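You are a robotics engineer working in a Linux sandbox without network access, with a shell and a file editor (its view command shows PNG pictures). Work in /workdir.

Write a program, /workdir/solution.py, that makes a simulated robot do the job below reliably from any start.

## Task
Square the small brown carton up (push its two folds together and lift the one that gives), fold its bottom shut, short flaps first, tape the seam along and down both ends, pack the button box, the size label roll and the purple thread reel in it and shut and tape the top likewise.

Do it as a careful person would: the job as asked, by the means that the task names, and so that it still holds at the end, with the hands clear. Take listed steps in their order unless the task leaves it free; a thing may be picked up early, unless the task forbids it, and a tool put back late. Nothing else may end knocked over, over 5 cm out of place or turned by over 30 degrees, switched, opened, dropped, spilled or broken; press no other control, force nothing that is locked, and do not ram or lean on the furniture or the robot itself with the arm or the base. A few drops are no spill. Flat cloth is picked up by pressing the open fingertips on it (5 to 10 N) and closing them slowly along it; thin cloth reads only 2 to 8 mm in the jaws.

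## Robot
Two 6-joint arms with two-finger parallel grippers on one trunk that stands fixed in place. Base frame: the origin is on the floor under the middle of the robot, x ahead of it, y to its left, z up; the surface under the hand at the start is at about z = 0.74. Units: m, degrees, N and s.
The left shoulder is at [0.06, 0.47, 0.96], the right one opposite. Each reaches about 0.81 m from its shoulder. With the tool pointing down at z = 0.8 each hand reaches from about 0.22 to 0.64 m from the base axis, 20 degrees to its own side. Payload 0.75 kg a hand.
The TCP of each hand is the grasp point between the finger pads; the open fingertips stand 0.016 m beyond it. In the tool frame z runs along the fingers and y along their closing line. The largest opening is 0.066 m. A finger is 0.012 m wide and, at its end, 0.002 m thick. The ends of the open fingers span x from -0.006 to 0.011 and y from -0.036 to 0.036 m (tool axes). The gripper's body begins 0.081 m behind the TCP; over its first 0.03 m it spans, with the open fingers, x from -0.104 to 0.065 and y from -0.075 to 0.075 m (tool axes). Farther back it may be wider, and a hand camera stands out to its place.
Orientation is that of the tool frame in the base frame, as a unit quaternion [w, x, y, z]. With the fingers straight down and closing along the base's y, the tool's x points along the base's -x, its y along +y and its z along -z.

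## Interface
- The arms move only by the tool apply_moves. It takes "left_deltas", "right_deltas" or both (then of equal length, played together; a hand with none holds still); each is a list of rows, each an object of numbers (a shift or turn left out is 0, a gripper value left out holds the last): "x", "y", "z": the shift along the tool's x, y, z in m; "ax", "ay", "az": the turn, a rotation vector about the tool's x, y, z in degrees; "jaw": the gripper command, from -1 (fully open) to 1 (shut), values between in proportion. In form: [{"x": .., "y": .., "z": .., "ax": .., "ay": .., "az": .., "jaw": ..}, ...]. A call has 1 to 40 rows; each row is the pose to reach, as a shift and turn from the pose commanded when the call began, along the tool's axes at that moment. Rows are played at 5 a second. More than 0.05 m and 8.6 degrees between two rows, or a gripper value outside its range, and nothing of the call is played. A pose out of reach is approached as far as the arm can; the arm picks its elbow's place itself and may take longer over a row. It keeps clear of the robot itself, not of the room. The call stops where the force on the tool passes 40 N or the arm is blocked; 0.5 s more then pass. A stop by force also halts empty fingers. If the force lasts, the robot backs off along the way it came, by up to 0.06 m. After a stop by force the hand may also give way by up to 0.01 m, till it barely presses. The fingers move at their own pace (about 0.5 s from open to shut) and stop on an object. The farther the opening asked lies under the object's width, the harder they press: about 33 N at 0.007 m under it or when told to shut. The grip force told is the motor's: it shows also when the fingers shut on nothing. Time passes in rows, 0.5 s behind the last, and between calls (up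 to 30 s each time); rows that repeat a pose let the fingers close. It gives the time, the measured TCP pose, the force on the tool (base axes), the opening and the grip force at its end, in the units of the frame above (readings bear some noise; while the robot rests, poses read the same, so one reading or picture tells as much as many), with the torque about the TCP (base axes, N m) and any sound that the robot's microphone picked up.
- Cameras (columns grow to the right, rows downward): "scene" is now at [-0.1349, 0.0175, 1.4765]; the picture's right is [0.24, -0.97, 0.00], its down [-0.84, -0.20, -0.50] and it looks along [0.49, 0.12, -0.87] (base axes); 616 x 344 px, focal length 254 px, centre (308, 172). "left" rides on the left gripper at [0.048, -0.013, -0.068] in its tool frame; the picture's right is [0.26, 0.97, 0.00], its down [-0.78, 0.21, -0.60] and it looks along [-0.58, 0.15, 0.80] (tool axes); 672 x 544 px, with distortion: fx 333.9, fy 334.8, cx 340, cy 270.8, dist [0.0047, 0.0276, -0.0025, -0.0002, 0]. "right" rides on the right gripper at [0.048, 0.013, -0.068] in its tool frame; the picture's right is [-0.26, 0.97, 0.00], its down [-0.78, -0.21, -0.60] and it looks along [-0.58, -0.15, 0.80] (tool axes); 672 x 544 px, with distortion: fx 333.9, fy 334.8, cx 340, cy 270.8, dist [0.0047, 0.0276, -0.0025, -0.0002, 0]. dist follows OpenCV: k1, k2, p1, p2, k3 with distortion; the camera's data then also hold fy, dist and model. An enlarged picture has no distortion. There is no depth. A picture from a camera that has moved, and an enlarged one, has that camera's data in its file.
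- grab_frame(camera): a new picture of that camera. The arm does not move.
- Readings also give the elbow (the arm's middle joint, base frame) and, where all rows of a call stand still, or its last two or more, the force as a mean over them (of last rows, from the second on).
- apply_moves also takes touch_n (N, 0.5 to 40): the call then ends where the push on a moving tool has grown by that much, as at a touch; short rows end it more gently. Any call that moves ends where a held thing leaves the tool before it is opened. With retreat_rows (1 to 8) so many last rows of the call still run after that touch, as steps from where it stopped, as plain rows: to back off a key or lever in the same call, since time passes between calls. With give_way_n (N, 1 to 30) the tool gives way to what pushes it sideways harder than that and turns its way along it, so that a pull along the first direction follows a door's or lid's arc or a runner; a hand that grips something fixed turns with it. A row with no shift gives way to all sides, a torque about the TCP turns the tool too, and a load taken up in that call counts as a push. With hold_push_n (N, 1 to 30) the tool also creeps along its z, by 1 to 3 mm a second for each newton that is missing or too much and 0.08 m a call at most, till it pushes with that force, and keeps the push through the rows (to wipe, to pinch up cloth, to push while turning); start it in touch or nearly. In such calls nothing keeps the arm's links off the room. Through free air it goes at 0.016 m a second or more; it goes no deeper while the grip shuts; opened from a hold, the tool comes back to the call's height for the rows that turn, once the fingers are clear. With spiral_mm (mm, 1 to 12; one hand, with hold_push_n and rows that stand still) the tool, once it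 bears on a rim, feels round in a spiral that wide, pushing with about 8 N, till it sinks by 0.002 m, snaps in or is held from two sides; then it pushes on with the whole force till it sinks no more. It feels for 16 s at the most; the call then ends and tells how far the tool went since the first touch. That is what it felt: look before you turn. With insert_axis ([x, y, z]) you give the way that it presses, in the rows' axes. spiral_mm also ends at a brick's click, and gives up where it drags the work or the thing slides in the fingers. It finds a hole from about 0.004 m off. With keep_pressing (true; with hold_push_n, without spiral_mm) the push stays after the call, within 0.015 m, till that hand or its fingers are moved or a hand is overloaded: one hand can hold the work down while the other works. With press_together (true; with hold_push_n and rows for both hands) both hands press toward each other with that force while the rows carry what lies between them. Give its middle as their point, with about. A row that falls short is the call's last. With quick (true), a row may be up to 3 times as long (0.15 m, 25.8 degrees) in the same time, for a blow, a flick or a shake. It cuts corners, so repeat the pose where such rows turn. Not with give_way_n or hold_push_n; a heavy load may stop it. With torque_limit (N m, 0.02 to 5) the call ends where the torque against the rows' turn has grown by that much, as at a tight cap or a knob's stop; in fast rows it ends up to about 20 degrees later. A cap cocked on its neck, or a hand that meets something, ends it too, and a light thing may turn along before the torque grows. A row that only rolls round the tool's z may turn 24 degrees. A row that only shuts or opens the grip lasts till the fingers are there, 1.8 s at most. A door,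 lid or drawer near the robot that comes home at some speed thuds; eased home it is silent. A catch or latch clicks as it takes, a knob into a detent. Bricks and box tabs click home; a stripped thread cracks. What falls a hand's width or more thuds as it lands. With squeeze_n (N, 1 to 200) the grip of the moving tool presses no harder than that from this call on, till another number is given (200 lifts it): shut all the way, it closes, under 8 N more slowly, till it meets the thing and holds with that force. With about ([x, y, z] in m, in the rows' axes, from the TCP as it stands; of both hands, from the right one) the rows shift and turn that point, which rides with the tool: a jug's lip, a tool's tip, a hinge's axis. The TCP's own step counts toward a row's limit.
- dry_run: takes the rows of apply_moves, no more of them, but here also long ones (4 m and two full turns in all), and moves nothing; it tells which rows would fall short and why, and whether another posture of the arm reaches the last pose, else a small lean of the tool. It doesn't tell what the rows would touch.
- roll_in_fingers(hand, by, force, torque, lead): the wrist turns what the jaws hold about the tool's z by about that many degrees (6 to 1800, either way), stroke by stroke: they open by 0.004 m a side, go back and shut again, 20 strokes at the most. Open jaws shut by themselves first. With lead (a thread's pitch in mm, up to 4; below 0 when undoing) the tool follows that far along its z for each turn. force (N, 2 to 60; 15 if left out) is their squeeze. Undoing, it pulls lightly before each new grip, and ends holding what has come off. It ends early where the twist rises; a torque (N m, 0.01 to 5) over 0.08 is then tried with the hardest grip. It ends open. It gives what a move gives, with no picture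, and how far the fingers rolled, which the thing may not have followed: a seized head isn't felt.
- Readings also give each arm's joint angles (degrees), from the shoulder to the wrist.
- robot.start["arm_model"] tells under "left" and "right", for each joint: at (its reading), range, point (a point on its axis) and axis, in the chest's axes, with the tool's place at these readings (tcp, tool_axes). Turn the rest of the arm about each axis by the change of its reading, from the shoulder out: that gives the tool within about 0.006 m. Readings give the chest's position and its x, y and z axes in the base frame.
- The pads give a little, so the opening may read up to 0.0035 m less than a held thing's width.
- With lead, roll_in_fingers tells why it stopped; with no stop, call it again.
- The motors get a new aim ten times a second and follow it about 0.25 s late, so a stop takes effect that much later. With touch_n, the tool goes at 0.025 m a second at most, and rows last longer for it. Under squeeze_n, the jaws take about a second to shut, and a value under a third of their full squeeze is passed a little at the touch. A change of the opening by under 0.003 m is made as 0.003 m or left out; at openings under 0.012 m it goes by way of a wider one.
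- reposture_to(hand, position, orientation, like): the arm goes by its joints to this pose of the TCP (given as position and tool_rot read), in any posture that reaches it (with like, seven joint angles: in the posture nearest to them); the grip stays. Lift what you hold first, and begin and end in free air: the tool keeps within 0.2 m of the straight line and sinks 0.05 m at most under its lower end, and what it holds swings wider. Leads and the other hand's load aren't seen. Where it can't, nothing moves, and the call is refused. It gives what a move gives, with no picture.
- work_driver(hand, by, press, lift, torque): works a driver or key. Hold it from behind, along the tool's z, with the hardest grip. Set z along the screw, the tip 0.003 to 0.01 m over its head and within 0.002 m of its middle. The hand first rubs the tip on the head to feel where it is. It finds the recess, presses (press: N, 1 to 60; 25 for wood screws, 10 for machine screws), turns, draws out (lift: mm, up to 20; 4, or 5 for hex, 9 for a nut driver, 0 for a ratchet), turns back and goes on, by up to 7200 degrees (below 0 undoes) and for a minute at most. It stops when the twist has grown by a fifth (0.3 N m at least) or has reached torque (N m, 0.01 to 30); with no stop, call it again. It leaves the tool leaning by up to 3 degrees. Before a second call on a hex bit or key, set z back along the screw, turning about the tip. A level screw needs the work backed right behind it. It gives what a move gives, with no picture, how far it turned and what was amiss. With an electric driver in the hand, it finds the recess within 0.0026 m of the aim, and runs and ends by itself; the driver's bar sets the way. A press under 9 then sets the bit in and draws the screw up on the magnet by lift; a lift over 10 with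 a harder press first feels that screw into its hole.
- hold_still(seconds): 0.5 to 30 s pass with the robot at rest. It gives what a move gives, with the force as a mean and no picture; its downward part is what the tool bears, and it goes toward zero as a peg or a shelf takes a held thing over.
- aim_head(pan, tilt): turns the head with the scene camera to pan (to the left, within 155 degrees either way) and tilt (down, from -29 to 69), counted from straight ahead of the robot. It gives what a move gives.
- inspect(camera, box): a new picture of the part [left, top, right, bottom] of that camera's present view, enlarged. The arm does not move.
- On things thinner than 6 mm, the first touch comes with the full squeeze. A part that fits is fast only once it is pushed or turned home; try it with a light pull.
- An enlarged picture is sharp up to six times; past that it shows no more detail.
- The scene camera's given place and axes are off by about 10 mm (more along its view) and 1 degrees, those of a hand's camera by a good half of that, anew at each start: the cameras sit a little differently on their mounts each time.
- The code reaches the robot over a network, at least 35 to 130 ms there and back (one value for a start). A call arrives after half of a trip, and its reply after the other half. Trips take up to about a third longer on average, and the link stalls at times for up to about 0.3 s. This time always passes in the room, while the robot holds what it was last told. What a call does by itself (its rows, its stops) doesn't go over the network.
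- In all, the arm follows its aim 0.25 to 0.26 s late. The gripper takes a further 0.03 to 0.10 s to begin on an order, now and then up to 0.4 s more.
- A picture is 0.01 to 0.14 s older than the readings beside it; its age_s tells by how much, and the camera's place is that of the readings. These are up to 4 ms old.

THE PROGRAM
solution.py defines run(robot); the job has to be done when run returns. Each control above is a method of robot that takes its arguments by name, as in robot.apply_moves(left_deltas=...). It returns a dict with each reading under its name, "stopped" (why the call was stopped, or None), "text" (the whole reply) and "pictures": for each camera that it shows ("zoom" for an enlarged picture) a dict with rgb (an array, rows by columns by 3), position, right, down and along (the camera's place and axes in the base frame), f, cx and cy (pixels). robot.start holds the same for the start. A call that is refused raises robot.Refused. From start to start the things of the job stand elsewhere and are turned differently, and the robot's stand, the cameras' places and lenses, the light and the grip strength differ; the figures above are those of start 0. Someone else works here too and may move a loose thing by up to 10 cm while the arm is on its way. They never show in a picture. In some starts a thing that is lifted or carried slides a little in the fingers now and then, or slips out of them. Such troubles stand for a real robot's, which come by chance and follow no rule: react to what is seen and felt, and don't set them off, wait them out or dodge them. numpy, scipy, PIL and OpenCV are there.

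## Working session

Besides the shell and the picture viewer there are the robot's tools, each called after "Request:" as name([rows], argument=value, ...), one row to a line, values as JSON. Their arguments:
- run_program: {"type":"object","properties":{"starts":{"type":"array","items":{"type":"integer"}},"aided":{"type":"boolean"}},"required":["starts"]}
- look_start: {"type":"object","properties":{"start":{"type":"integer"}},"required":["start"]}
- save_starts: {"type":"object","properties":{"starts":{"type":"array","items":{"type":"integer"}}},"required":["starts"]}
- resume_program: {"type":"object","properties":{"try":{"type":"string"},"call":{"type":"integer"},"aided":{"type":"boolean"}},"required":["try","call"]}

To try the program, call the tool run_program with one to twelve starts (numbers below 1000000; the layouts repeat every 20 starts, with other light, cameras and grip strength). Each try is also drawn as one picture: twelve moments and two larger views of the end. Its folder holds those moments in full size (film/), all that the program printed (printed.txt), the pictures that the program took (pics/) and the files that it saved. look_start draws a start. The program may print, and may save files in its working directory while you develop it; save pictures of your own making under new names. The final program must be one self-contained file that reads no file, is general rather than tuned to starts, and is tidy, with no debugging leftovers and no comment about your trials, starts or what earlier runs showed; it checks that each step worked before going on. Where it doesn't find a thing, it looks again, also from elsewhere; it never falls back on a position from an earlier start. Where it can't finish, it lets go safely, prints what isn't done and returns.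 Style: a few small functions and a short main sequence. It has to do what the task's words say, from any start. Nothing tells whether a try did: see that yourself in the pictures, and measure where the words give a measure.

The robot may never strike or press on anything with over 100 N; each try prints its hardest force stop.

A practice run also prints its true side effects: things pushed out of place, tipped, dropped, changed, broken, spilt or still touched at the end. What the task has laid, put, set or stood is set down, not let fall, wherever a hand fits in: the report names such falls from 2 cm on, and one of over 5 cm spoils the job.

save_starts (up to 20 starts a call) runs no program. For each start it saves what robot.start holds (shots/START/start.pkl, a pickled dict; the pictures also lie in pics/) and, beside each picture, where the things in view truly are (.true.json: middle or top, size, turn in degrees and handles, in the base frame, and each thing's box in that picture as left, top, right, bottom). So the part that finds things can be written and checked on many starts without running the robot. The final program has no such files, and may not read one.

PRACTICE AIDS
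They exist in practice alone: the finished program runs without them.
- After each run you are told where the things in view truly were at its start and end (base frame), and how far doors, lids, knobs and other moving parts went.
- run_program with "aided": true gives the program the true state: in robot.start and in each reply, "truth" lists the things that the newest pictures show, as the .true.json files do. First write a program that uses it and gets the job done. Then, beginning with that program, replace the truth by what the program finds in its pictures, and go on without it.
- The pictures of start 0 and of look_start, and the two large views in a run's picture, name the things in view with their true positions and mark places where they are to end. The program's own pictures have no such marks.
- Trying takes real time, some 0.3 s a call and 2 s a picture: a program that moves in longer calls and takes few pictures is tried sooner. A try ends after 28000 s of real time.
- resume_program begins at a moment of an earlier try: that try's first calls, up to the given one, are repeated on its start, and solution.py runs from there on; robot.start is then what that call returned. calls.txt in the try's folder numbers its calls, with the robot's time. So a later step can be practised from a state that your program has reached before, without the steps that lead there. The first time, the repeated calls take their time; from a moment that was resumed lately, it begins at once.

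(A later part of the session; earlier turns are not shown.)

```bash
cd /workdir && cat src/f_goods.py src/z_main.py; cat dev/x2.py dev/zdbg.py; cat build.sh sl.sh tp.sh fn.sh
```

```text
# ---------------------------------------------------------------- handling the goods

CARRY_HEIGHT = 0.975


def grasp(thing, yaw, pitch):
    """The hand's pose on a thing's top; a long thing is taken nearer to its far end."""
    length, width, height = thing.size
    return thing.point(up=height - 0.016) + 0.4 * (length - width) * heading(yaw), aim(yaw, pitch)


def grasp_yaws(thing):
    return thing.yaw + np.arange(0, 360, 20 if thing.round else 180)


def ease(rig, arm, thing, yaw, pitch):
    """The least room, in mm or degrees, that a grasp leaves to the arm's limits and to the things around."""
    p, R = grasp(thing, yaw, pitch)
    hand, others = p + HAND_HULL @ R.T, [other for other in rig.goods if other.name != thing.name]
    if isinstance(rig.carton, Box):
        others.append(Thing('', (LENGTH + 0.01, WIDTH + 0.01, HEIGHT + FLAP), [], None, rig.carton.middle, rig.carton.yaw))
    leaflet = (rig.back + 0.55 * (hand[:, 2] - TABLE) - hand[:, 0])[hand[:, 2] > 0.83].min()
    return min(arm.margin([(p, R)]) + 3, 1000 * min(leaflet, arm.deck_room(p, R), *(other.gap(hand) for other in others)))


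def packing_grasp(rig, thing, yaws):
    """The right hand's best grasp that is steep enough to stand the thing in the carton: (ease, yaw, pitch)."""
    return max((min(12, ease(rig, rig.right, thing, yaw, pitch)) - abs(pitch - 80) / 4, yaw, pitch)
               for yaw in yaws for pitch in (88, 80, 72, 64))


def pick_up(rig, arm, thing, yaw, pitch):
    p, R = grasp(thing, yaw, pitch)
    rig.travel({arm: (at_height(p, CARRY_HEIGHT), R, OPEN)})
    arm.move(p + 0.06 * Z, R)
    rig.settle(arm)
    if has_moved(rig, thing) or not arm.move(p, step=0.008):
        raise Dropped(f'{thing.name} is not where it was')
    arm.take(thing.size[1] - 0.008)
    arm.move(p + 0.05 * Z, step=0.015)


def set_down(rig, arm, thing, above, pose):
    """Lowers the held thing from a point above its place, till it is there or stands on something, and lets go."""
    p, R = pose
    arm.move(above, R)
    rig.settle(arm)
    arm.move(p + 0.06 * Z, step=0.008)
    for _ in range(3):
        if arm.move(p, step=0.005, touch_n=15):
            break
    arm.grip(thing.size[1] + 0.01)
    arm.follow([(p + 0.06 * Z, R), (above,)], step=0.01)


def free_places(rig, thing, keep_clear):
    """The thing at each place of bare table that is clear of some points."""
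    view = rig.look(np.array([0.42, 0.06, TABLE]), 0.38)
    bare = view.table | (view.outline(placed([1.1 * solid for solid, _, _ in thing.parts], *thing.middle[:2], thing.yaw)) > 0)
    foot = np.vstack([cylinder(0.6 * thing.size[0], (0,)), cylinder(0.02, (0,), -0.035)])
    places = [replace(thing, middle=middle, yaw=60) for middle in cuboid(np.arange(0.29, 0.6, 0.015), np.arange(-0.05, 0.22, 0.015), (TABLE,))]
    return [place for place in places if place.gap(keep_clear) > 0.012 and bare[view.outline([place.middle + foot]) > 0].mean() > 0.97]


def ways_aside(rig, thing, keep_clear):
    """The ways to move a thing to a free place, each with its merit: it is easy, and the right hand can take it from there."""
    places = [(packing_grasp(rig, place, [place.yaw])[0], place) for place in free_places(rig, thing, keep_clear)]
    for arm, pitch in product((rig.left, rig.right), (80, 70, 60, 50)):
        first, yaw = max((ease(rig, arm, thing, yaw, pitch), yaw) for yaw in grasp_yaws(thing))
        for later, place in sorted(places, key=lambda pair: -pair[0])[:8]:
            second, last_yaw = max((ease(rig, arm, place, yaw, pitch), yaw) for yaw in grasp_yaws(place))
            yield min(first, second, later + 3, 10) + later / 4 + pitch / 10, arm, thing, yaw, pitch, place, last_yaw


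def set_aside(rig, things, keep_clear):
    """Moves the handiest of some things to a free place, if there is one."""
    ways = [way for thing in things for way in ways_aside(rig, thing, keep_clear)]
    if ways:
        _, arm, thing, yaw, pitch, place, last_yaw = max(ways, key=lambda way: way[0])
        p, R = grasp(place, last_yaw, pitch)
        height = CARRY_HEIGHT if arm is rig.right and isinstance(rig.carton, Box) else p[2] + 0.085
        with rig.attempt():
            pick_up(rig, arm, thing, yaw, pitch)
            arm.move(at_height(arm.p, height), step=0.02)
            rig.travel({arm: (at_height(p, height), R)})
            set_down(rig, arm, thing, p + 0.08 * Z, (p - 0.002 * Z, R))
            thing.middle, thing.yaw = place.middle, place.yaw
        locate(rig, thing)


def make_room(rig):
    """Moves the goods off the places that the carton and the left hand are going to need."""
    flat, spot = flat_place(rig, see_flat(rig)), work_spot(rig)
    p, R = pin(flat, 0.007)
    needed = np.vstack([p + HAND_HULL @ R.T, *(cylinder(radius, (TABLE,), *spot[:2]) for radius in (0.05, 0.09, 0.122)),
                        *(flat.point(along, across) for along, across in product((0.025, 0.055), np.linspace(-EDGE, EDGE, 13)))])
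    for _ in range(5):
        set_aside(rig, [thing for thing in rig.goods if thing.gap(needed) < 0.004], needed)
    rig.spot = work_spot(rig)


def packing_poses(box, thing, yaw, pitch):
    """The hand's poses that stand the held thing in its slot, leaning so that the hand fits between the flaps."""
    (along, across), (p, R) = thing.slot, grasp(thing, yaw, pitch)
    length, width, height = thing.size
    body = cylinder(width / 2, (0, height)) if thing.round else cuboid((-length / 2, length / 2), (-width / 2, width / 2), (0, height))
    body = (placed([body], *thing.middle[:2], thing.yaw)[0] - p) @ R
    for slack in (0, 8, -8):
        R = rot(box.axes[1], -np.degrees(6.2 * along)) @ aim(box.yaw + np.copysign(90, across) + slack, 79)
        yield at_height(box.point(along, across) - R @ body.mean(0), TABLE + 2 * BOARD + 0.001 - (body @ R[2]).min()), R


def put_in(rig, thing, yaw, pitch):
    """Stands the held thing on the carton's floor."""
    def best_pose(box):
        return max(packing_poses(box, thing, yaw, pitch), key=lambda pose: min(5, arm.margin([pose])))

    arm = rig.right
    arm.move(at_height(arm.p, CARRY_HEIGHT), step=0.02)
    rig.travel({arm: (at_height(rig.carton.middle, CARRY_HEIGHT), best_pose(rig.carton)[1])})
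    box = see_box(rig)
    p, R = best_pose(box)
    above = p + (HEIGHT + FLAP + 0.015) * Z - np.copysign(0.014, thing.slot[1]) * box.axes[1]
    set_down(rig, arm, thing, above, (p, R))


def pack(rig):
    """Puts the goods in with the right hand, the handiest first; what it cannot get at is first brought nearer."""
    set_in_place(rig)
    least_ease = 2
    for _ in range(12):
        see_box(rig)
        for thing in rig.goods:
            locate(rig, thing)
        (room, yaw, pitch), thing = max(((packing_grasp(rig, t, grasp_yaws(t)), t) for t in rig.goods), key=lambda pair: pair[0])
        if room < least_ease:
            set_aside(rig, rig.goods, cylinder(0.1, (TABLE,), *rig.carton.middle[:2]))
            least_ease -= 3
            continue
        with rig.attempt():
            pick_up(rig, rig.right, thing, yaw, pitch)
            put_in(rig, thing, yaw, pitch)
            rig.goods.remove(thing)
            least_ease = 2
        if not rig.goods:
            return
    raise Failed(' and '.join(thing.name for thing in rig.goods) + ' could not be put in')


# ---------------------------------------------------------------- the job

def shutting(end):
    return [(f'fold the short {end} flaps', fold_short_flaps), (f'fold the long {end} flaps', fold_long_flaps), (f'tape the {end}', tape)]


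STEPS = [('find the carton', survey), ('calibrate the camera', calibrate), ('find the gun and the goods', find_everything),
         ('make room', make_room), ('open the carton', open_and_stand), ('square it up', square_up), *shutting('bottom'),
         ('turn the carton over', turn_over), ('pack the goods', pack), *shutting('top')]


def let_go(rig):
    """Lowers whatever is still carried till it stands, opens the hands and takes them away."""
    for arm in (rig.right, rig.left):
        with suppress(Failed, rig.robot.Refused):
            if arm.carrying:
                arm.move(at_height(arm.p, TABLE + 0.01), step=0.005, touch_n=15)
            arm.grip(OPEN)
            rig.park(arm)


def run(robot):
    rig = Rig(robot)
    for done, (_, step) in enumerate(STEPS):
        try:
            step(rig)
        except (Failed, robot.Refused) as trouble:
            print(f'Stopped, as {trouble}. Not done:', '; '.join(name for name, _ in STEPS[done:]))
            let_go(rig)
            return
    print('The carton is packed and taped.')
def look(rig):
    snap(half=0.22)
TEST = [s for _, s in STEPS] + [look]
def run(robot): run_steps(robot, TEST)

# ================= debug layer
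import builtins, pickle, base64, zlib, os, traceback, time
np.set_printoptions(suppress=True, linewidth=200, precision=3)
_log = open('log.txt', 'w'); _rd = open('reads.pkl', 'wb'); _T = {}; G = [None]
def log(*a): builtins.print(*a, file=_log, flush=True)
def mm(v): return '(' + ' '.join('%d' % round(1000 * x) for x in v) + ')'
_call = Rig.call
def _logged(self, name, **kw):
    try: r = _call(self, name, **kw)
    except self.robot.Refused as e:
        log('  REFUSED', name, str(e)[:200]); raise
    self.n = getattr(self, 'n', 0) + 1
    new = {t['name'].replace('small brown carton', 'c').strip(): t for t in (r.get('truth') or [])}; _T.update(new)
    pickle.dump((self.n, dict({k: v for k, v in r.items() if k not in ('pictures', 'arm_model')}, sent=(self.left.sent, self.right.sent)), dict(_T), name, self.camera_error, self.colour_gain, self.left.offsets.copy(), self.right.offsets.copy()), _rd); _rd.flush()
    if r.get('heard') and set(r['heard'].split(', ')) != {'rip'}: log('  #%d heard' % self.n, r['heard'])
    if r.get('stopped') and 'touch_n' not in kw: log('  #%d STOP' % self.n, str(r['stopped'])[:120])
    if 'out of reach' in r.get('text', ''): log('  #%d SHORT' % self.n, [l for l in r['text'].split('\n') if 'out of reach' in l][0][:200])
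    return r
Rig.call = _logged
def show(tag, *arms):
    rig = G[0]; s = '#%d %s' % (rig.n, tag)
    for a in arms:
        s += ' |%s %s e%s F%s w%.1f' % (a.name[0].upper(), mm(a.where()), mm(a.where() - a.p), mm(np.array(a.reading('ft_force')) / 1000), 1000 * a.reading('width'))
    log(s)
def tr():
    c = _T.get('c')
    if not c: return
    s = 'true %s yaw %s tilt %s z %s;' % (mm(c['centre']), c['yaw'], c['tilt'], c['foot_top_z'])
    s += ' '.join('%s=%s' % (''.join(w[0] if w not in ('back', 'bottom') else w[:2] for w in k.split()[1:]), v['now']) for k, v in sorted(_T.items()) if 'now' in v and k.startswith('c ') and abs(v['now']) > 0.5)
    log('    ', s)
def true_box():
    c = np.array(_T['c']['centre']); b = np.array(_T['c back wall']['centre'])
    return (c + b) / 2, _T['c']['yaw'], _T['c left wall']['now']
def snap(point=None, half=0.28):
    rig = G[0]; c = rig.carton
    rig.look(point if point is not None else (c.point(0.16, 0, 0.04) if isinstance(c, Flat) else c.point(0)), half); tr()
def checkpoint(rig, k):
    d = {key: v for key, v in vars(rig).items() if key not in ('robot', 'last', 'left', 'right')}
    d['scene'] = dict(rig.scene, rgb=np.zeros((344, 616, 3), np.uint8))
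    def plain(v):
        if isinstance(v, list): return [plain(x) for x in v]
        return ('@', type(v).__name__, {a: plain(b) for a, b in vars(v).items()}) if hasattr(v, '__dataclass_fields__') else v
    arms = [{key: v for key, v in vars(a).items() if key != 'rig'} for a in (rig.left, rig.right)]
    blob = base64.b64encode(zlib.compress(pickle.dumps(({key: plain(v) for key, v in d.items()}, arms, dict(_T))))).decode()
    with open('ck.txt', 'a') as f: f.write('%s %d %s\n' % (k, rig.n, blob))
def begin(robot):
    robot.start.setdefault('pictures', {}).setdefault('scene', None)
    rig = G[0] = Rig(robot); rig.n = 0
    if 'RESUME' not in globals(): return rig, 0
    d, arms, T = pickle.loads(zlib.decompress(base64.b64decode(RESUME[1]))); _T.update(T)
    def rich(v):
        if isinstance(v, list): return [rich(x) for x in v]
        if isinstance(v, tuple) and len(v) == 3 and isinstance(v[0], str) and v[0] == '@':
            o = object.__new__(globals()[v[1]]); vars(o).update({a: rich(b) for a, b in v[2].items()}); return o
        return v
    vars(rig).update({k: rich(v) for k, v in d.items()})
    for a, s in zip((rig.left, rig.right), arms): vars(a).update(s)
    return rig, RESUME[0]
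def run_steps(robot, steps):
    rig, first = begin(robot)
    try:
        for k, step in enumerate(steps):
            if k < first: continue
            checkpoint(rig, k); log('== %d %s #%d t=%.0f' % (k, step.__name__, rig.n, rig.last['clock']))
            step(rig); tr()
        checkpoint(rig, len(steps)); log('== end #%d t=%.0f' % (rig.n, rig.last['clock']))
    except Exception:
        e = sys.exc_info(); log('FAILED', repr(e[1]), ' < '.join('%s:%d' % (f.name, f.lineno) for f in traceback.extract_tb(e[2])[::-1][:5])); tr()
    rig.wait(0.5)
def watch(name, after):
    f = globals()[name]
    def g(*a, **k):
        r = f(*a, **k); after(r, *a, **k); return r
    g.__name__ = name; globals()[name] = g
def _flat(r, *a, **k):
    if 'c' in _T: log('    Flat', mm(r.point(0.095)[:2]), 'yaw %.1f' % r.yaw, 'err', mm((r.point(0.095) - _T['c']['centre'])[:2]), '%.1f' % (r.yaw - _T['c']['yaw']))
watch('see_flat', _flat)
watch('fit_calibration', lambda r, rig, *a: log('    cal', r.count(rig.left), r.count(rig.right), mm(rig.camera_error[:3]), np.degrees(rig.camera_error[3:]).round(1), 'L', rig.left.offsets.round(1), 'R', rig.right.offsets.round(1)) if a[1] < 0.02 else 0)
_N = {'the thread reel': 'purple thread reel', 'the label roll': 'size label roll', 'the button box': 'button box', 'the tape gun': 'red tape gun'}
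def _thing(r, rig, th):
    t = _T.get(_N[th.name])
    log('    %s %s %.0f' % (th.name, mm(th.middle[:2]), th.yaw), 'err ' + mm((th.middle - (t['handles'][0] if 'handles' in t else t['centre']))[:2]) if t else '')
watch('locate', _thing)
import sys
_tf = open('trace.txt', 'w')
def truth_line():
    c = _T.get('c')
    if not c: return ''
    s = '%s y%.0f t%.0f z%s ' % (mm(c['centre']), c['yaw'], c['tilt'], mm(c['foot_top_z']))
    return s + ' '.join('%s=%.0f' % (''.join(w[0] if w not in ('back', 'bottom') else w[:2] for w in k.split()[1:]), v['now']) for k, v in sorted(_T.items()) if 'now' in v and k.startswith('c ') and abs(v['now']) > 2 and 'back wall' not in k and 'right wall' not in k)
_call2 = Rig.call
def _traced(self, name, **kw):
    r = _call2(self, name, **kw)
    f = sys._getframe(1); names = []
    while f and f.f_code.co_name != 'run_steps':
        if f.f_code.co_name not in ('g', '<lambda>', '<genexpr>', '<listcomp>', 'move', 'follow', 'shift'): names.append('%s%d' % (f.f_code.co_name[:9], f.f_lineno) if len(names) else f.f_code.co_name[:9] + str(f.f_lineno))
        f = f.f_back
    s = '#%d t%.0f %s' % (self.n, self.last['clock'], '<'.join(names[:2]))
    for a in (self.left, self.right):
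        if a.name + '_deltas' in kw: s += ' |%s %s e%s F%s w%.0f' % (a.name[0].upper(), mm(a.where()), mm(a.where() - a.p), mm(np.array(a.reading('ft_force')) / 1000), 1000 * a.reading('width'))
    g = [t for t in (r.get('truth') or []) if t['name'] == 'red tape gun']
    if g and len(self.right.hull) > len(HAND_HULL) and 'right_deltas' in kw and 'c back wall' in _T and g[0]['centre'][2] > 0.85:
        g = g[0]; m, yaw, _ = true_box(); m[2] = _T['c']['foot_top_z'][1]; grip = getattr(self, 'grip', None) or GUN_GRIP
        if isinstance(self.carton, Box): m[2] = self.carton.rim
        loc = lambda P: mm((P - m) @ rot(Z, wrap(yaw + 33, 180) - 33)); Gm = self.right.measured()[1] @ grip[1].T
        h = np.array(g['handles'][0]); e = unit(np.array(g['centre']) - h); w = unit(Gm[:, 2] - e * (e @ Gm[:, 2])); A = cos(10.9) * e - sin(10.9) * np.cross(w, e)
        s += ' ROLLER est%s true%s' % (loc(self.right.where(in_hand(ROLLER, grip))), loc(h + 0.2345 * A - 0.031 * np.cross(w, A)))
    t = truth_line()
    if t != getattr(_traced, 'old', ''): s += ' || ' + t; _traced.old = t
    if r.get('heard'): s += ' HEARD ' + str(r['heard'])
    if r.get('stopped'): s += ' STOP ' + ('touch' if 'touch_n' in kw else str(r['stopped'])[:90])
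    builtins.print(s, file=_tf, flush=True)
    return r
Rig.call = _traced
def _box(r, *a, **k):
    if 'c back wall' in _T:
        c, yaw, ang = true_box()
        log('    box #%d' % G[0].n, mm(r.middle[:2]), 'yaw %.1f angle %.1f flaps %s' % (r.yaw, r.angle, np.round(r.long_flaps)), 'err', mm((r.middle - c)[:2]), '%.1f' % wrap(r.yaw - yaw, 180), 'true angle', ang)
watch('see_box', _box)
watch('see_lifted', lambda r, *a: (log('    opened %.0f tilt %.0f' % (r.opening, r.tilt), truth_line()), _flat(r)))
watch('see_grip', lambda r, *a: log('    GRIP', r and (mm(r[0] - GUN_GRIP[0]), turn_between(np.eye(3), r[1] @ GUN_GRIP[1].T).round(1))))
Dropped.__init__ = lambda self, why: (log('  #%d DROPPED' % G[0].n, why), Exception.__init__(self, why))[1]
watch('has_moved', lambda r, rig, th: r and log('    MOVED', th.name))
watch('tape_shows', lambda r, *a: log('    TAPE shows', r))
watch('tape_seam', lambda r, *a: log('    TAPE ran', r))
watch('roll', lambda r, rig, *pl, **k: builtins.print('#%d ROLLER at%s cmd%s' % (rig.n, mm(r), mm(pl[-1][:2])), file=_tf, flush=True))
watch('crease', lambda r, *a: r or log('    CREASE failed'))
#!/bin/bash
# ./build.sh dev/xN.py [run:step]  -> solution.py with the debug layer;  ./build.sh -> final
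cd /workdir; cat src/*.py > solution.py
[ -z "$1" ] && { python3 names.py all; exit; }
cat dev/zdbg.py $1 >> solution.py; python3 names.py
if [ -n "$2" ]; then d=$(ls -d runs/${2%%:*}* | head -1); l=$(grep "^${2##*:} " $d/ck.txt | tail -1); set -- $l; echo "RESUME = ($1, '$3')" >> solution.py; echo "resume $(basename $d) call $2"; fi
#!/bin/bash
# shortest log: only steps and troubles
for d in $(ls -d /workdir/runs/$1*); do echo "-- $(basename $d): $(grep '^==' $d/log.txt | awk '{printf "%s%s ", $2, $(NF-1)}')"
grep -v "^==\|^     true\|    the .* err\|    box\|    Flat\|heard snap$\|the held thing left the tool; the c\|    opened\|TAPE .* True" $d/log.txt | sed 's/; the commanded.*//; s/stopped in //; s/the force on the tool passed its limit/force/; s/(the readings.*//; s/out of reach, approached as far as the arm can//; s/array//' | uniq | cut -c1-${2:-130} | head -${3:-25}; done
#!/bin/bash
# tape trace: run first last
d=$(ls -d /workdir/runs/$1* | tail -1)
awk -v a=$2 -v b=$3 '{n=substr($1,2)+0} n>=a && n<=b' $d/trace.txt | python3 -c "
import sys,re
L=sys.stdin.read().split('\n'); box=''
for i,l in enumerate(L):
    m=re.search(r'\|\| (\([^)]*\) y\S+ t\S+)',l)
    if m: box=m.group(1)
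    h=re.search(r'HEARD (.*)',l); h=h.group(1).replace('rip','r').replace(', ','') if h else ''
    if ' roll' in l and i+1<len(L) and 'ROLLER at' in L[i+1]:
        t=re.search(r'true(\([^)]*\))',l); f=re.search(r'F\([^)]*\)',l)
        print(L[i+1].replace('ROLLER ',''), 'true'+t.group(1) if t else '', f.group(0), h, box); box=''
    elif h or 'STOP' in l: print(l.split()[0], l.split()[2][:12], h, 'STOP' if 'STOP' in l else '')
"
f () 
{ 
    awk -v a=$2 -v b=$3 '{n=substr($1,2)+0} n>=a && n<=b' runs/$1/trace.txt | sed 's/<open_and_[0-9]*//; s/ w0//; s/z(7[0-9 ]*)//; s/STOP.*/STOP/; s/ t[0-9]* / /' | cut -c1-${4:-140}
}
```

```bash
cd /workdir && cat runs/087_start42/log.txt | cut -c1-200 | head -70
```

```text
== 0 survey #0 t=0
     true (354 -58 742) yaw -89.0 tilt 0 z [0.74, 0.743];baw=178.0 lw=2.0
== 1 calibrate #8 t=12
    cal 7 4 (1 -13 -15) [-0.6 -0.2  0. ] L [-1.4 -0.1  0.5  1.2  2.   0. ] R [-1.3 -0.2  0.9  2.9 -1.2  0. ]
    cal 14 10 (4 -12 -14) [-0.5 -0.2  0. ] L [-1.7 -0.2  0.5  1.3  2.   0. ] R [-1.1 -0.2  0.7  3.1 -1.8  0. ]
     true (354 -58 742) yaw -89.0 tilt 0 z [0.74, 0.743];baw=178.0 lw=2.0
== 2 find_everything #43 t=77
    the tape gun (425 -403) 10 err (7 3)
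    the button box (325 138) -82 err (0 1)
    the thread reel (484 170) 30 err (-1 4)
    the label roll (445 90) 36 err (0 4)
     true (354 -58 742) yaw -89.0 tilt 0 z [0.74, 0.743];baw=178.0 lw=2.0
== 3 make_room #50 t=81
    Flat (354 -56) yaw -88.4 err (0 2) 0.6
     true (354 -58 742) yaw -89.0 tilt 0 z [0.74, 0.743];baw=178.0 lw=2.0
== 4 open_and_stand #51 t=81
    Flat (354 -55) yaw -88.1 err (0 3) 0.9
    Flat (439 -20) yaw -88.9 err (1 3) 0.1
    Flat (433 -30) yaw -89.4 err (1 3) 0.6
    Flat (430 -36) yaw -89.3 err (1 4) 0.7
    Flat (436 -31) yaw -89.7 err (2 4) 0.3
FAILED Failed('the carton could not be brought into reach') drag_into_reach:902 < open_and_stand:985 < run_steps:1636
     true (428 -38 742) yaw -89.0 tilt 0 z [0.74, 0.743];batf=-1.3 baw=178.0 lw=2.0
```

```bash
cd /workdir && . ./fn.sh; f 087_start42 51 130 170
```

```text
#51 look389<see_flat819
#52 look389<see_flat819
#53 travel343<drag_into892 |R (383 -169 848) e(-5 -3 -7) F(-8 -7 0) w66
#54 travel343<drag_into892 |R (352 -120 813) e(-4 -5 -7) F(-7 -8 2) w66
#55 drag_into893 |R (353 -120 761) e(-3 -5 -4) F(1 1 3) w66
#56 settle331<drag_into894 |R (354 -118 762) e(-2 -3 -3) F(-6 -9 2) w66
#57 settle331<drag_into894 |R (357 -115 764) e(1 0 -1) F(-6 -9 2) w66
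#58 feel236<drag_into895 |R (356 -113 751) e(1 2 -1) F(-2 -6 5) w66
#59 feel236<drag_into895 |R (356 -113 750) e(1 2 13) F(-8 -11 23) w66 || (353 -58 742) y-89 t0  
#60 feel238<drag_into895 |R (356 -113 751) e(0 2 0) F(0 0 -2) w66
#61 drag_into897 |R (438 -72 750) e(-6 12 12) F(-15 -10 17) w66 || (436 -17 742) y-90 t0  
#62 drag_into899 |R (439 -74 751) e(-11 23 12) F(2 12 8) w65 || (438 -18 742) y-89 t0  
#63 drag_into899 |R (439 -78 751) e(-16 29 12) F(2 15 7) w65 || (437 -21 742) y-89 t0  
#64 drag_into900 |R (438 -77 774) e(0 1 -6) F(-1 -1 -5) w66 || (438 -23 742) y-89 t0  
#65 park348<drag_into901 |R (440 -74 915) e(1 4 -6) F(-1 -1 -4) w66
#66 travel343<park349 |R (294 -533 1066) e(-2 2 0) F(5 0 5) w66
#67 travel343<park349 |R (268 -537 1060) e(-2 3 0) F(6 -1 5) w66
#68 look389<see_flat819
#69 travel343<drag_into892 |R (461 -127 842) e(-1 -6 -7) F(-11 -10 2) w66
#70 travel343<drag_into892 |R (437 -84 811) e(-3 -4 -9) F(-10 -12 1) w66
#71 drag_into893 |R (437 -85 757) e(-3 -5 -8) F(2 2 3) w66
#72 settle331<drag_into894 |R (439 -83 761) e(-1 -2 -4) F(-10 -12 3) w66
#73 settle331<drag_into894 |R (441 -81 764) e(1 -1 -1) F(-10 -11 2) w66
#74 feel236<drag_into895 |R (441 -79 751) e(1 1 0) F(3 1 3) w66
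#75 feel236<drag_into895 |R (441 -79 750) e(1 1 11) F(1 0 16) w66
#76 feel236<drag_into895 |R (441 -79 750) e(2 1 13) F(-1 0 18) w66 || (438 -23 742) y-90 t0  
#77 feel238<drag_into895 |R (440 -80 750) e(0 0 0) F(3 3 -4) w66 || (437 -24 742) y-89 t0  
#78 drag_into897 |R (451 -85 749) e(8 -5 12) F(-11 -16 13) w66 || (440 -42 742) y-90 t0  
#79 drag_into899 |R (450 -82 750) e(14 -7 12) F(7 2 7) w66 || (439 -38 742) y-90 t0  
#80 drag_into899 |R (445 -77 750) e(15 -4 12) F(12 6 5) w66 || (433 -33 742) y-90 t0  
#81 drag_into900 |R (443 -76 777) e(-2 1 -4) F(-1 -1 -5) w66 || (432 -33 742) y-90 t0  
#82 park348<drag_into901 |R (445 -75 909) e(1 2 -11) F(-2 -2 -5) w66
#83 travel343<park349 |R (296 -534 1067) e(0 1 0) F(6 -1 5) w66
#84 travel343<park349 |R (269 -539 1061) e(-1 1 1) F(6 -2 4) w66
#85 look389<see_flat819
#86 travel343<drag_into892 |R (451 -132 841) e(-5 -1 -8) F(-10 -9 0) w66
#87 travel343<drag_into892 |R (431 -92 814) e(-3 -3 -6) F(-8 -9 2) w66
#88 drag_into893 |R (431 -93 758) e(-3 -4 -7) F(2 2 3) w66
#89 settle331<drag_into894 |R (433 -91 762) e(-1 -1 -3) F(-9 -10 3) w66
#90 settle331<drag_into894 |R (432 -91 762) e(-2 -1 -3) F(-6 -7 0) w66
#91 settle331<drag_into894 |R (433 -90 763) e(-1 0 -2) F(-8 -8 0) w66
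#92 settle331<drag_into894 |R (433 -90 764) e(-1 0 -1) F(-8 -7 -1) w66
#93 feel236<drag_into895 |R (434 -88 755) e(0 1 4) F(-1 0 4) w66
#94 feel236<drag_into895 |R (435 -88 750) e(1 1 8) F(-4 -3 7) w66 || (432 -32 742) y-90 t0  
#95 feel236<drag_into895 |R (435 -88 750) e(1 2 13) F(-1 1 12) w66 || (433 -32 742) y-90 t0  
#96 feel238<drag_into895 |R (432 -90 751) e(-2 -1 1) F(-2 0 -6) w66 || (432 -33 742) y-90 t0  
#97 drag_into897 |R (452 -89 750) e(9 -4 12) F(-11 -13 11) w66 || (440 -46 742) y-90 t0  
#98 drag_into899 |R (448 -85 750) e(13 -5 12) F(10 6 3) w66 || (436 -42 742) y-90 t0  
#99 drag_into899 |R (443 -83 750) e(12 -3 12) F(12 9 2) w66 || (430 -40 742) y-90 t0  
#100 drag_into900 |R (444 -82 780) e(0 1 0) F(-2 -1 -4) w66 || (429 -40 742) y-90 t0  
#101 park348<drag_into901 |R (448 -79 916) e(5 3 -4) F(-2 -1 -4) w66
#102 travel343<park349 |R (309 -530 1069) e(0 1 0) F(6 -1 4) w66
#103 travel343<park349 |R (270 -538 1061) e(0 2 1) F(5 0 5) w66
#104 look389<see_flat819
#105 travel343<drag_into892 |R (450 -137 840) e(-2 -1 -8) F(-9 -10 1) w66
#106 travel343<drag_into892 |R (428 -100 812) e(-3 -3 -8) F(-10 -11 1) w66
#107 drag_into893 |R (429 -100 756) e(-2 -4 -9) F(2 0 3) w66
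#108 settle331<drag_into894 |R (430 -99 761) e(-2 -3 -4) F(-7 -9 1) w66
#109 settle331<drag_into894 |R (431 -96 765) e(0 0 0) F(-10 -10 3) w66
#110 feel236<drag_into895 |R (432 -95 755) e(1 1 3) F(1 1 3) w66
#111 feel236<drag_into895 |R (432 -95 750) e(1 1 8) F(0 -3 11) w66 || (429 -39 742) y-90 t0  
#112 feel236<drag_into895 |R (432 -95 750) e(1 1 13) F(-6 -6 17) w66
#113 feel238<drag_into895 |R (431 -95 752) e(0 1 2) F(-3 -5 -2) w66
#114 drag_into897 |R (450 -91 750) e(6 -6 12) F(-11 -15 12) w66 || (440 -44 742) y-90 t0  
#115 drag_into899 |R (449 -87 750) e(11 -8 12) F(-4 -10 10) w66 || (439 -41 742) y-90 t0  
#116 drag_into899 |R (446 -81 750) e(13 -5 12) F(11 8 4) w66 || (436 -35 742) y-90 t0  
#117 drag_into900 |R (443 -81 777) e(-3 0 -3) F(-1 0 -6) w66 || (434 -35 742) y-90 t0  
#118 park348<drag_into901 |R (447 -78 916) e(2 3 -3) F(-2 -1 -5) w66
#119 travel343<park349 |R (308 -529 1068) e(-1 2 -1) F(6 -2 5) w66
#120 travel343<park349 |R (269 -538 1061) e(-1 2 1) F(4 -1 4) w66
#121 look389<see_flat819
#122 travel343<drag_into892 |R (455 -135 840) e(-2 -3 -9) F(-10 -10 0) w66
#123 travel343<drag_into892 |R (433 -92 809) e(-3 -1 -11) F(-10 -9 2) w66
#124 drag_into893 |R (431 -95 758) e(-5 -3 -7) F(1 3 3) w66
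#125 settle331<drag_into894 |R (434 -92 762) e(-2 -1 -3) F(-10 -9 3) w66
#126 settle331<drag_into894 |R (436 -92 764) e(0 -1 -1) F(-9 -10 2) w66
#127 settle331<drag_into894 |R (437 -91 766) e(2 0 1) F(-8 -8 0) w66
#128 settle331<drag_into894 |R (437 -92 764) e(1 -1 -1) F(9 11 -3) w66
#129 feel236<drag_into895 |R (437 -92 750) e(1 0 0) F(0 0 3) w66
#130 feel236<drag_into895 |R (438 -91 750) e(2 0 13) F(1 0 16) w66 || (434 -34 742) y-90 t0  
```

```bash
cd /workdir && cat lib.py; cat fk.sh; ls runs | tail -12; ls runs/087_start42 runs/087_start42/film
```

```text
"""offline helpers: loads src/*.py as one module"""
import glob, json, pickle, numpy as np, cv2, types, sys
def source(extra=()):
    return '\n'.join(open(f).read() for f in sorted(glob.glob('/workdir/src/*.py')) + list(extra))
def module(extra=()):
    m = types.ModuleType('sol'); sys.modules['sol'] = m
    open('/tmp/sol_cat.py', 'w').write(source(extra))
    exec(compile(source(extra), '/tmp/sol_cat.py', 'exec'), m.__dict__); return m
def load(f):
    p = json.load(open(f.replace('.png', '.json'))); p['rgb'] = cv2.imread(f)[:, :, ::-1].copy(); return p
def reads(run):
    f = open(run + '/reads.pkl', 'rb'); L = {}
    while True:
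        try: x = pickle.load(f)
        except EOFError: return L
        L[x[0]] = x[1:]
def draw(view, solids, colour=(0, 255, 0), im=None):
    im = np.ascontiguousarray(np.asarray(view.picture['rgb'])[:, :, ::-1]) if im is None else im
    for s in solids: cv2.polylines(im, [cv2.convexHull((16 * view.project(s)).astype(np.int32))], True, colour, 1, cv2.LINE_AA, 4)
    return im
def grid(ims, cols, scale=1.0, out='/tmp/m.png'):
    ims = [cv2.resize(i, None, fx=scale, fy=scale, interpolation=cv2.INTER_AREA) for i in ims]
    h = max(i.shape[0] for i in ims); w = max(i.shape[1] for i in ims)
    W = np.zeros((h * ((len(ims) + cols - 1) // cols), w * cols, 3), np.uint8)
    for k, i in enumerate(ims): W[k // cols * h:k // cols * h + i.shape[0], k % cols * w:k % cols * w + i.shape[1]] = i
    cv2.imwrite(out, W)
np.set_printoptions(suppress=True, linewidth=200, precision=4)
#!/bin/bash
cd /workdir; for k in 0,1,2,3,4,5,6,7,8,9 10,11,12,13,14,15,16,17,18,19; do MOVES=1 python3 fake2.py ${1:-dev/x2.py} $k > /tmp/fk$k.txt 2>&1 & done; wait
cat /tmp/fk0,* /tmp/fk10,* | grep "^[0-9]* 0\." | sed 's/pack://g; s/room://g' > /tmp/moves.txt
cat /tmp/fk0,* /tmp/fk10,* | grep -v "^[0-9]* 0\." | sort -n | cut -c1-150
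082_start27
082_start33
083_start27
084_start33
085_start33
086_start33
087_start42
087_start44
087_start45
087_start47
087_start48
087_start53
runs/087_start42:
calls.txt
ck.txt
film
film.png
log.txt
pics
printed.txt
reads.pkl
solution.py
trace.txt

runs/087_start42/film:
00_0s.png
01_19s.png
02_37s.png
03_51s.png
04_70s.png
05_89s.png
06_107s.png
07_129s.png
08_156s.png
09_173s.png
10_213s.png
11_249s.png
```

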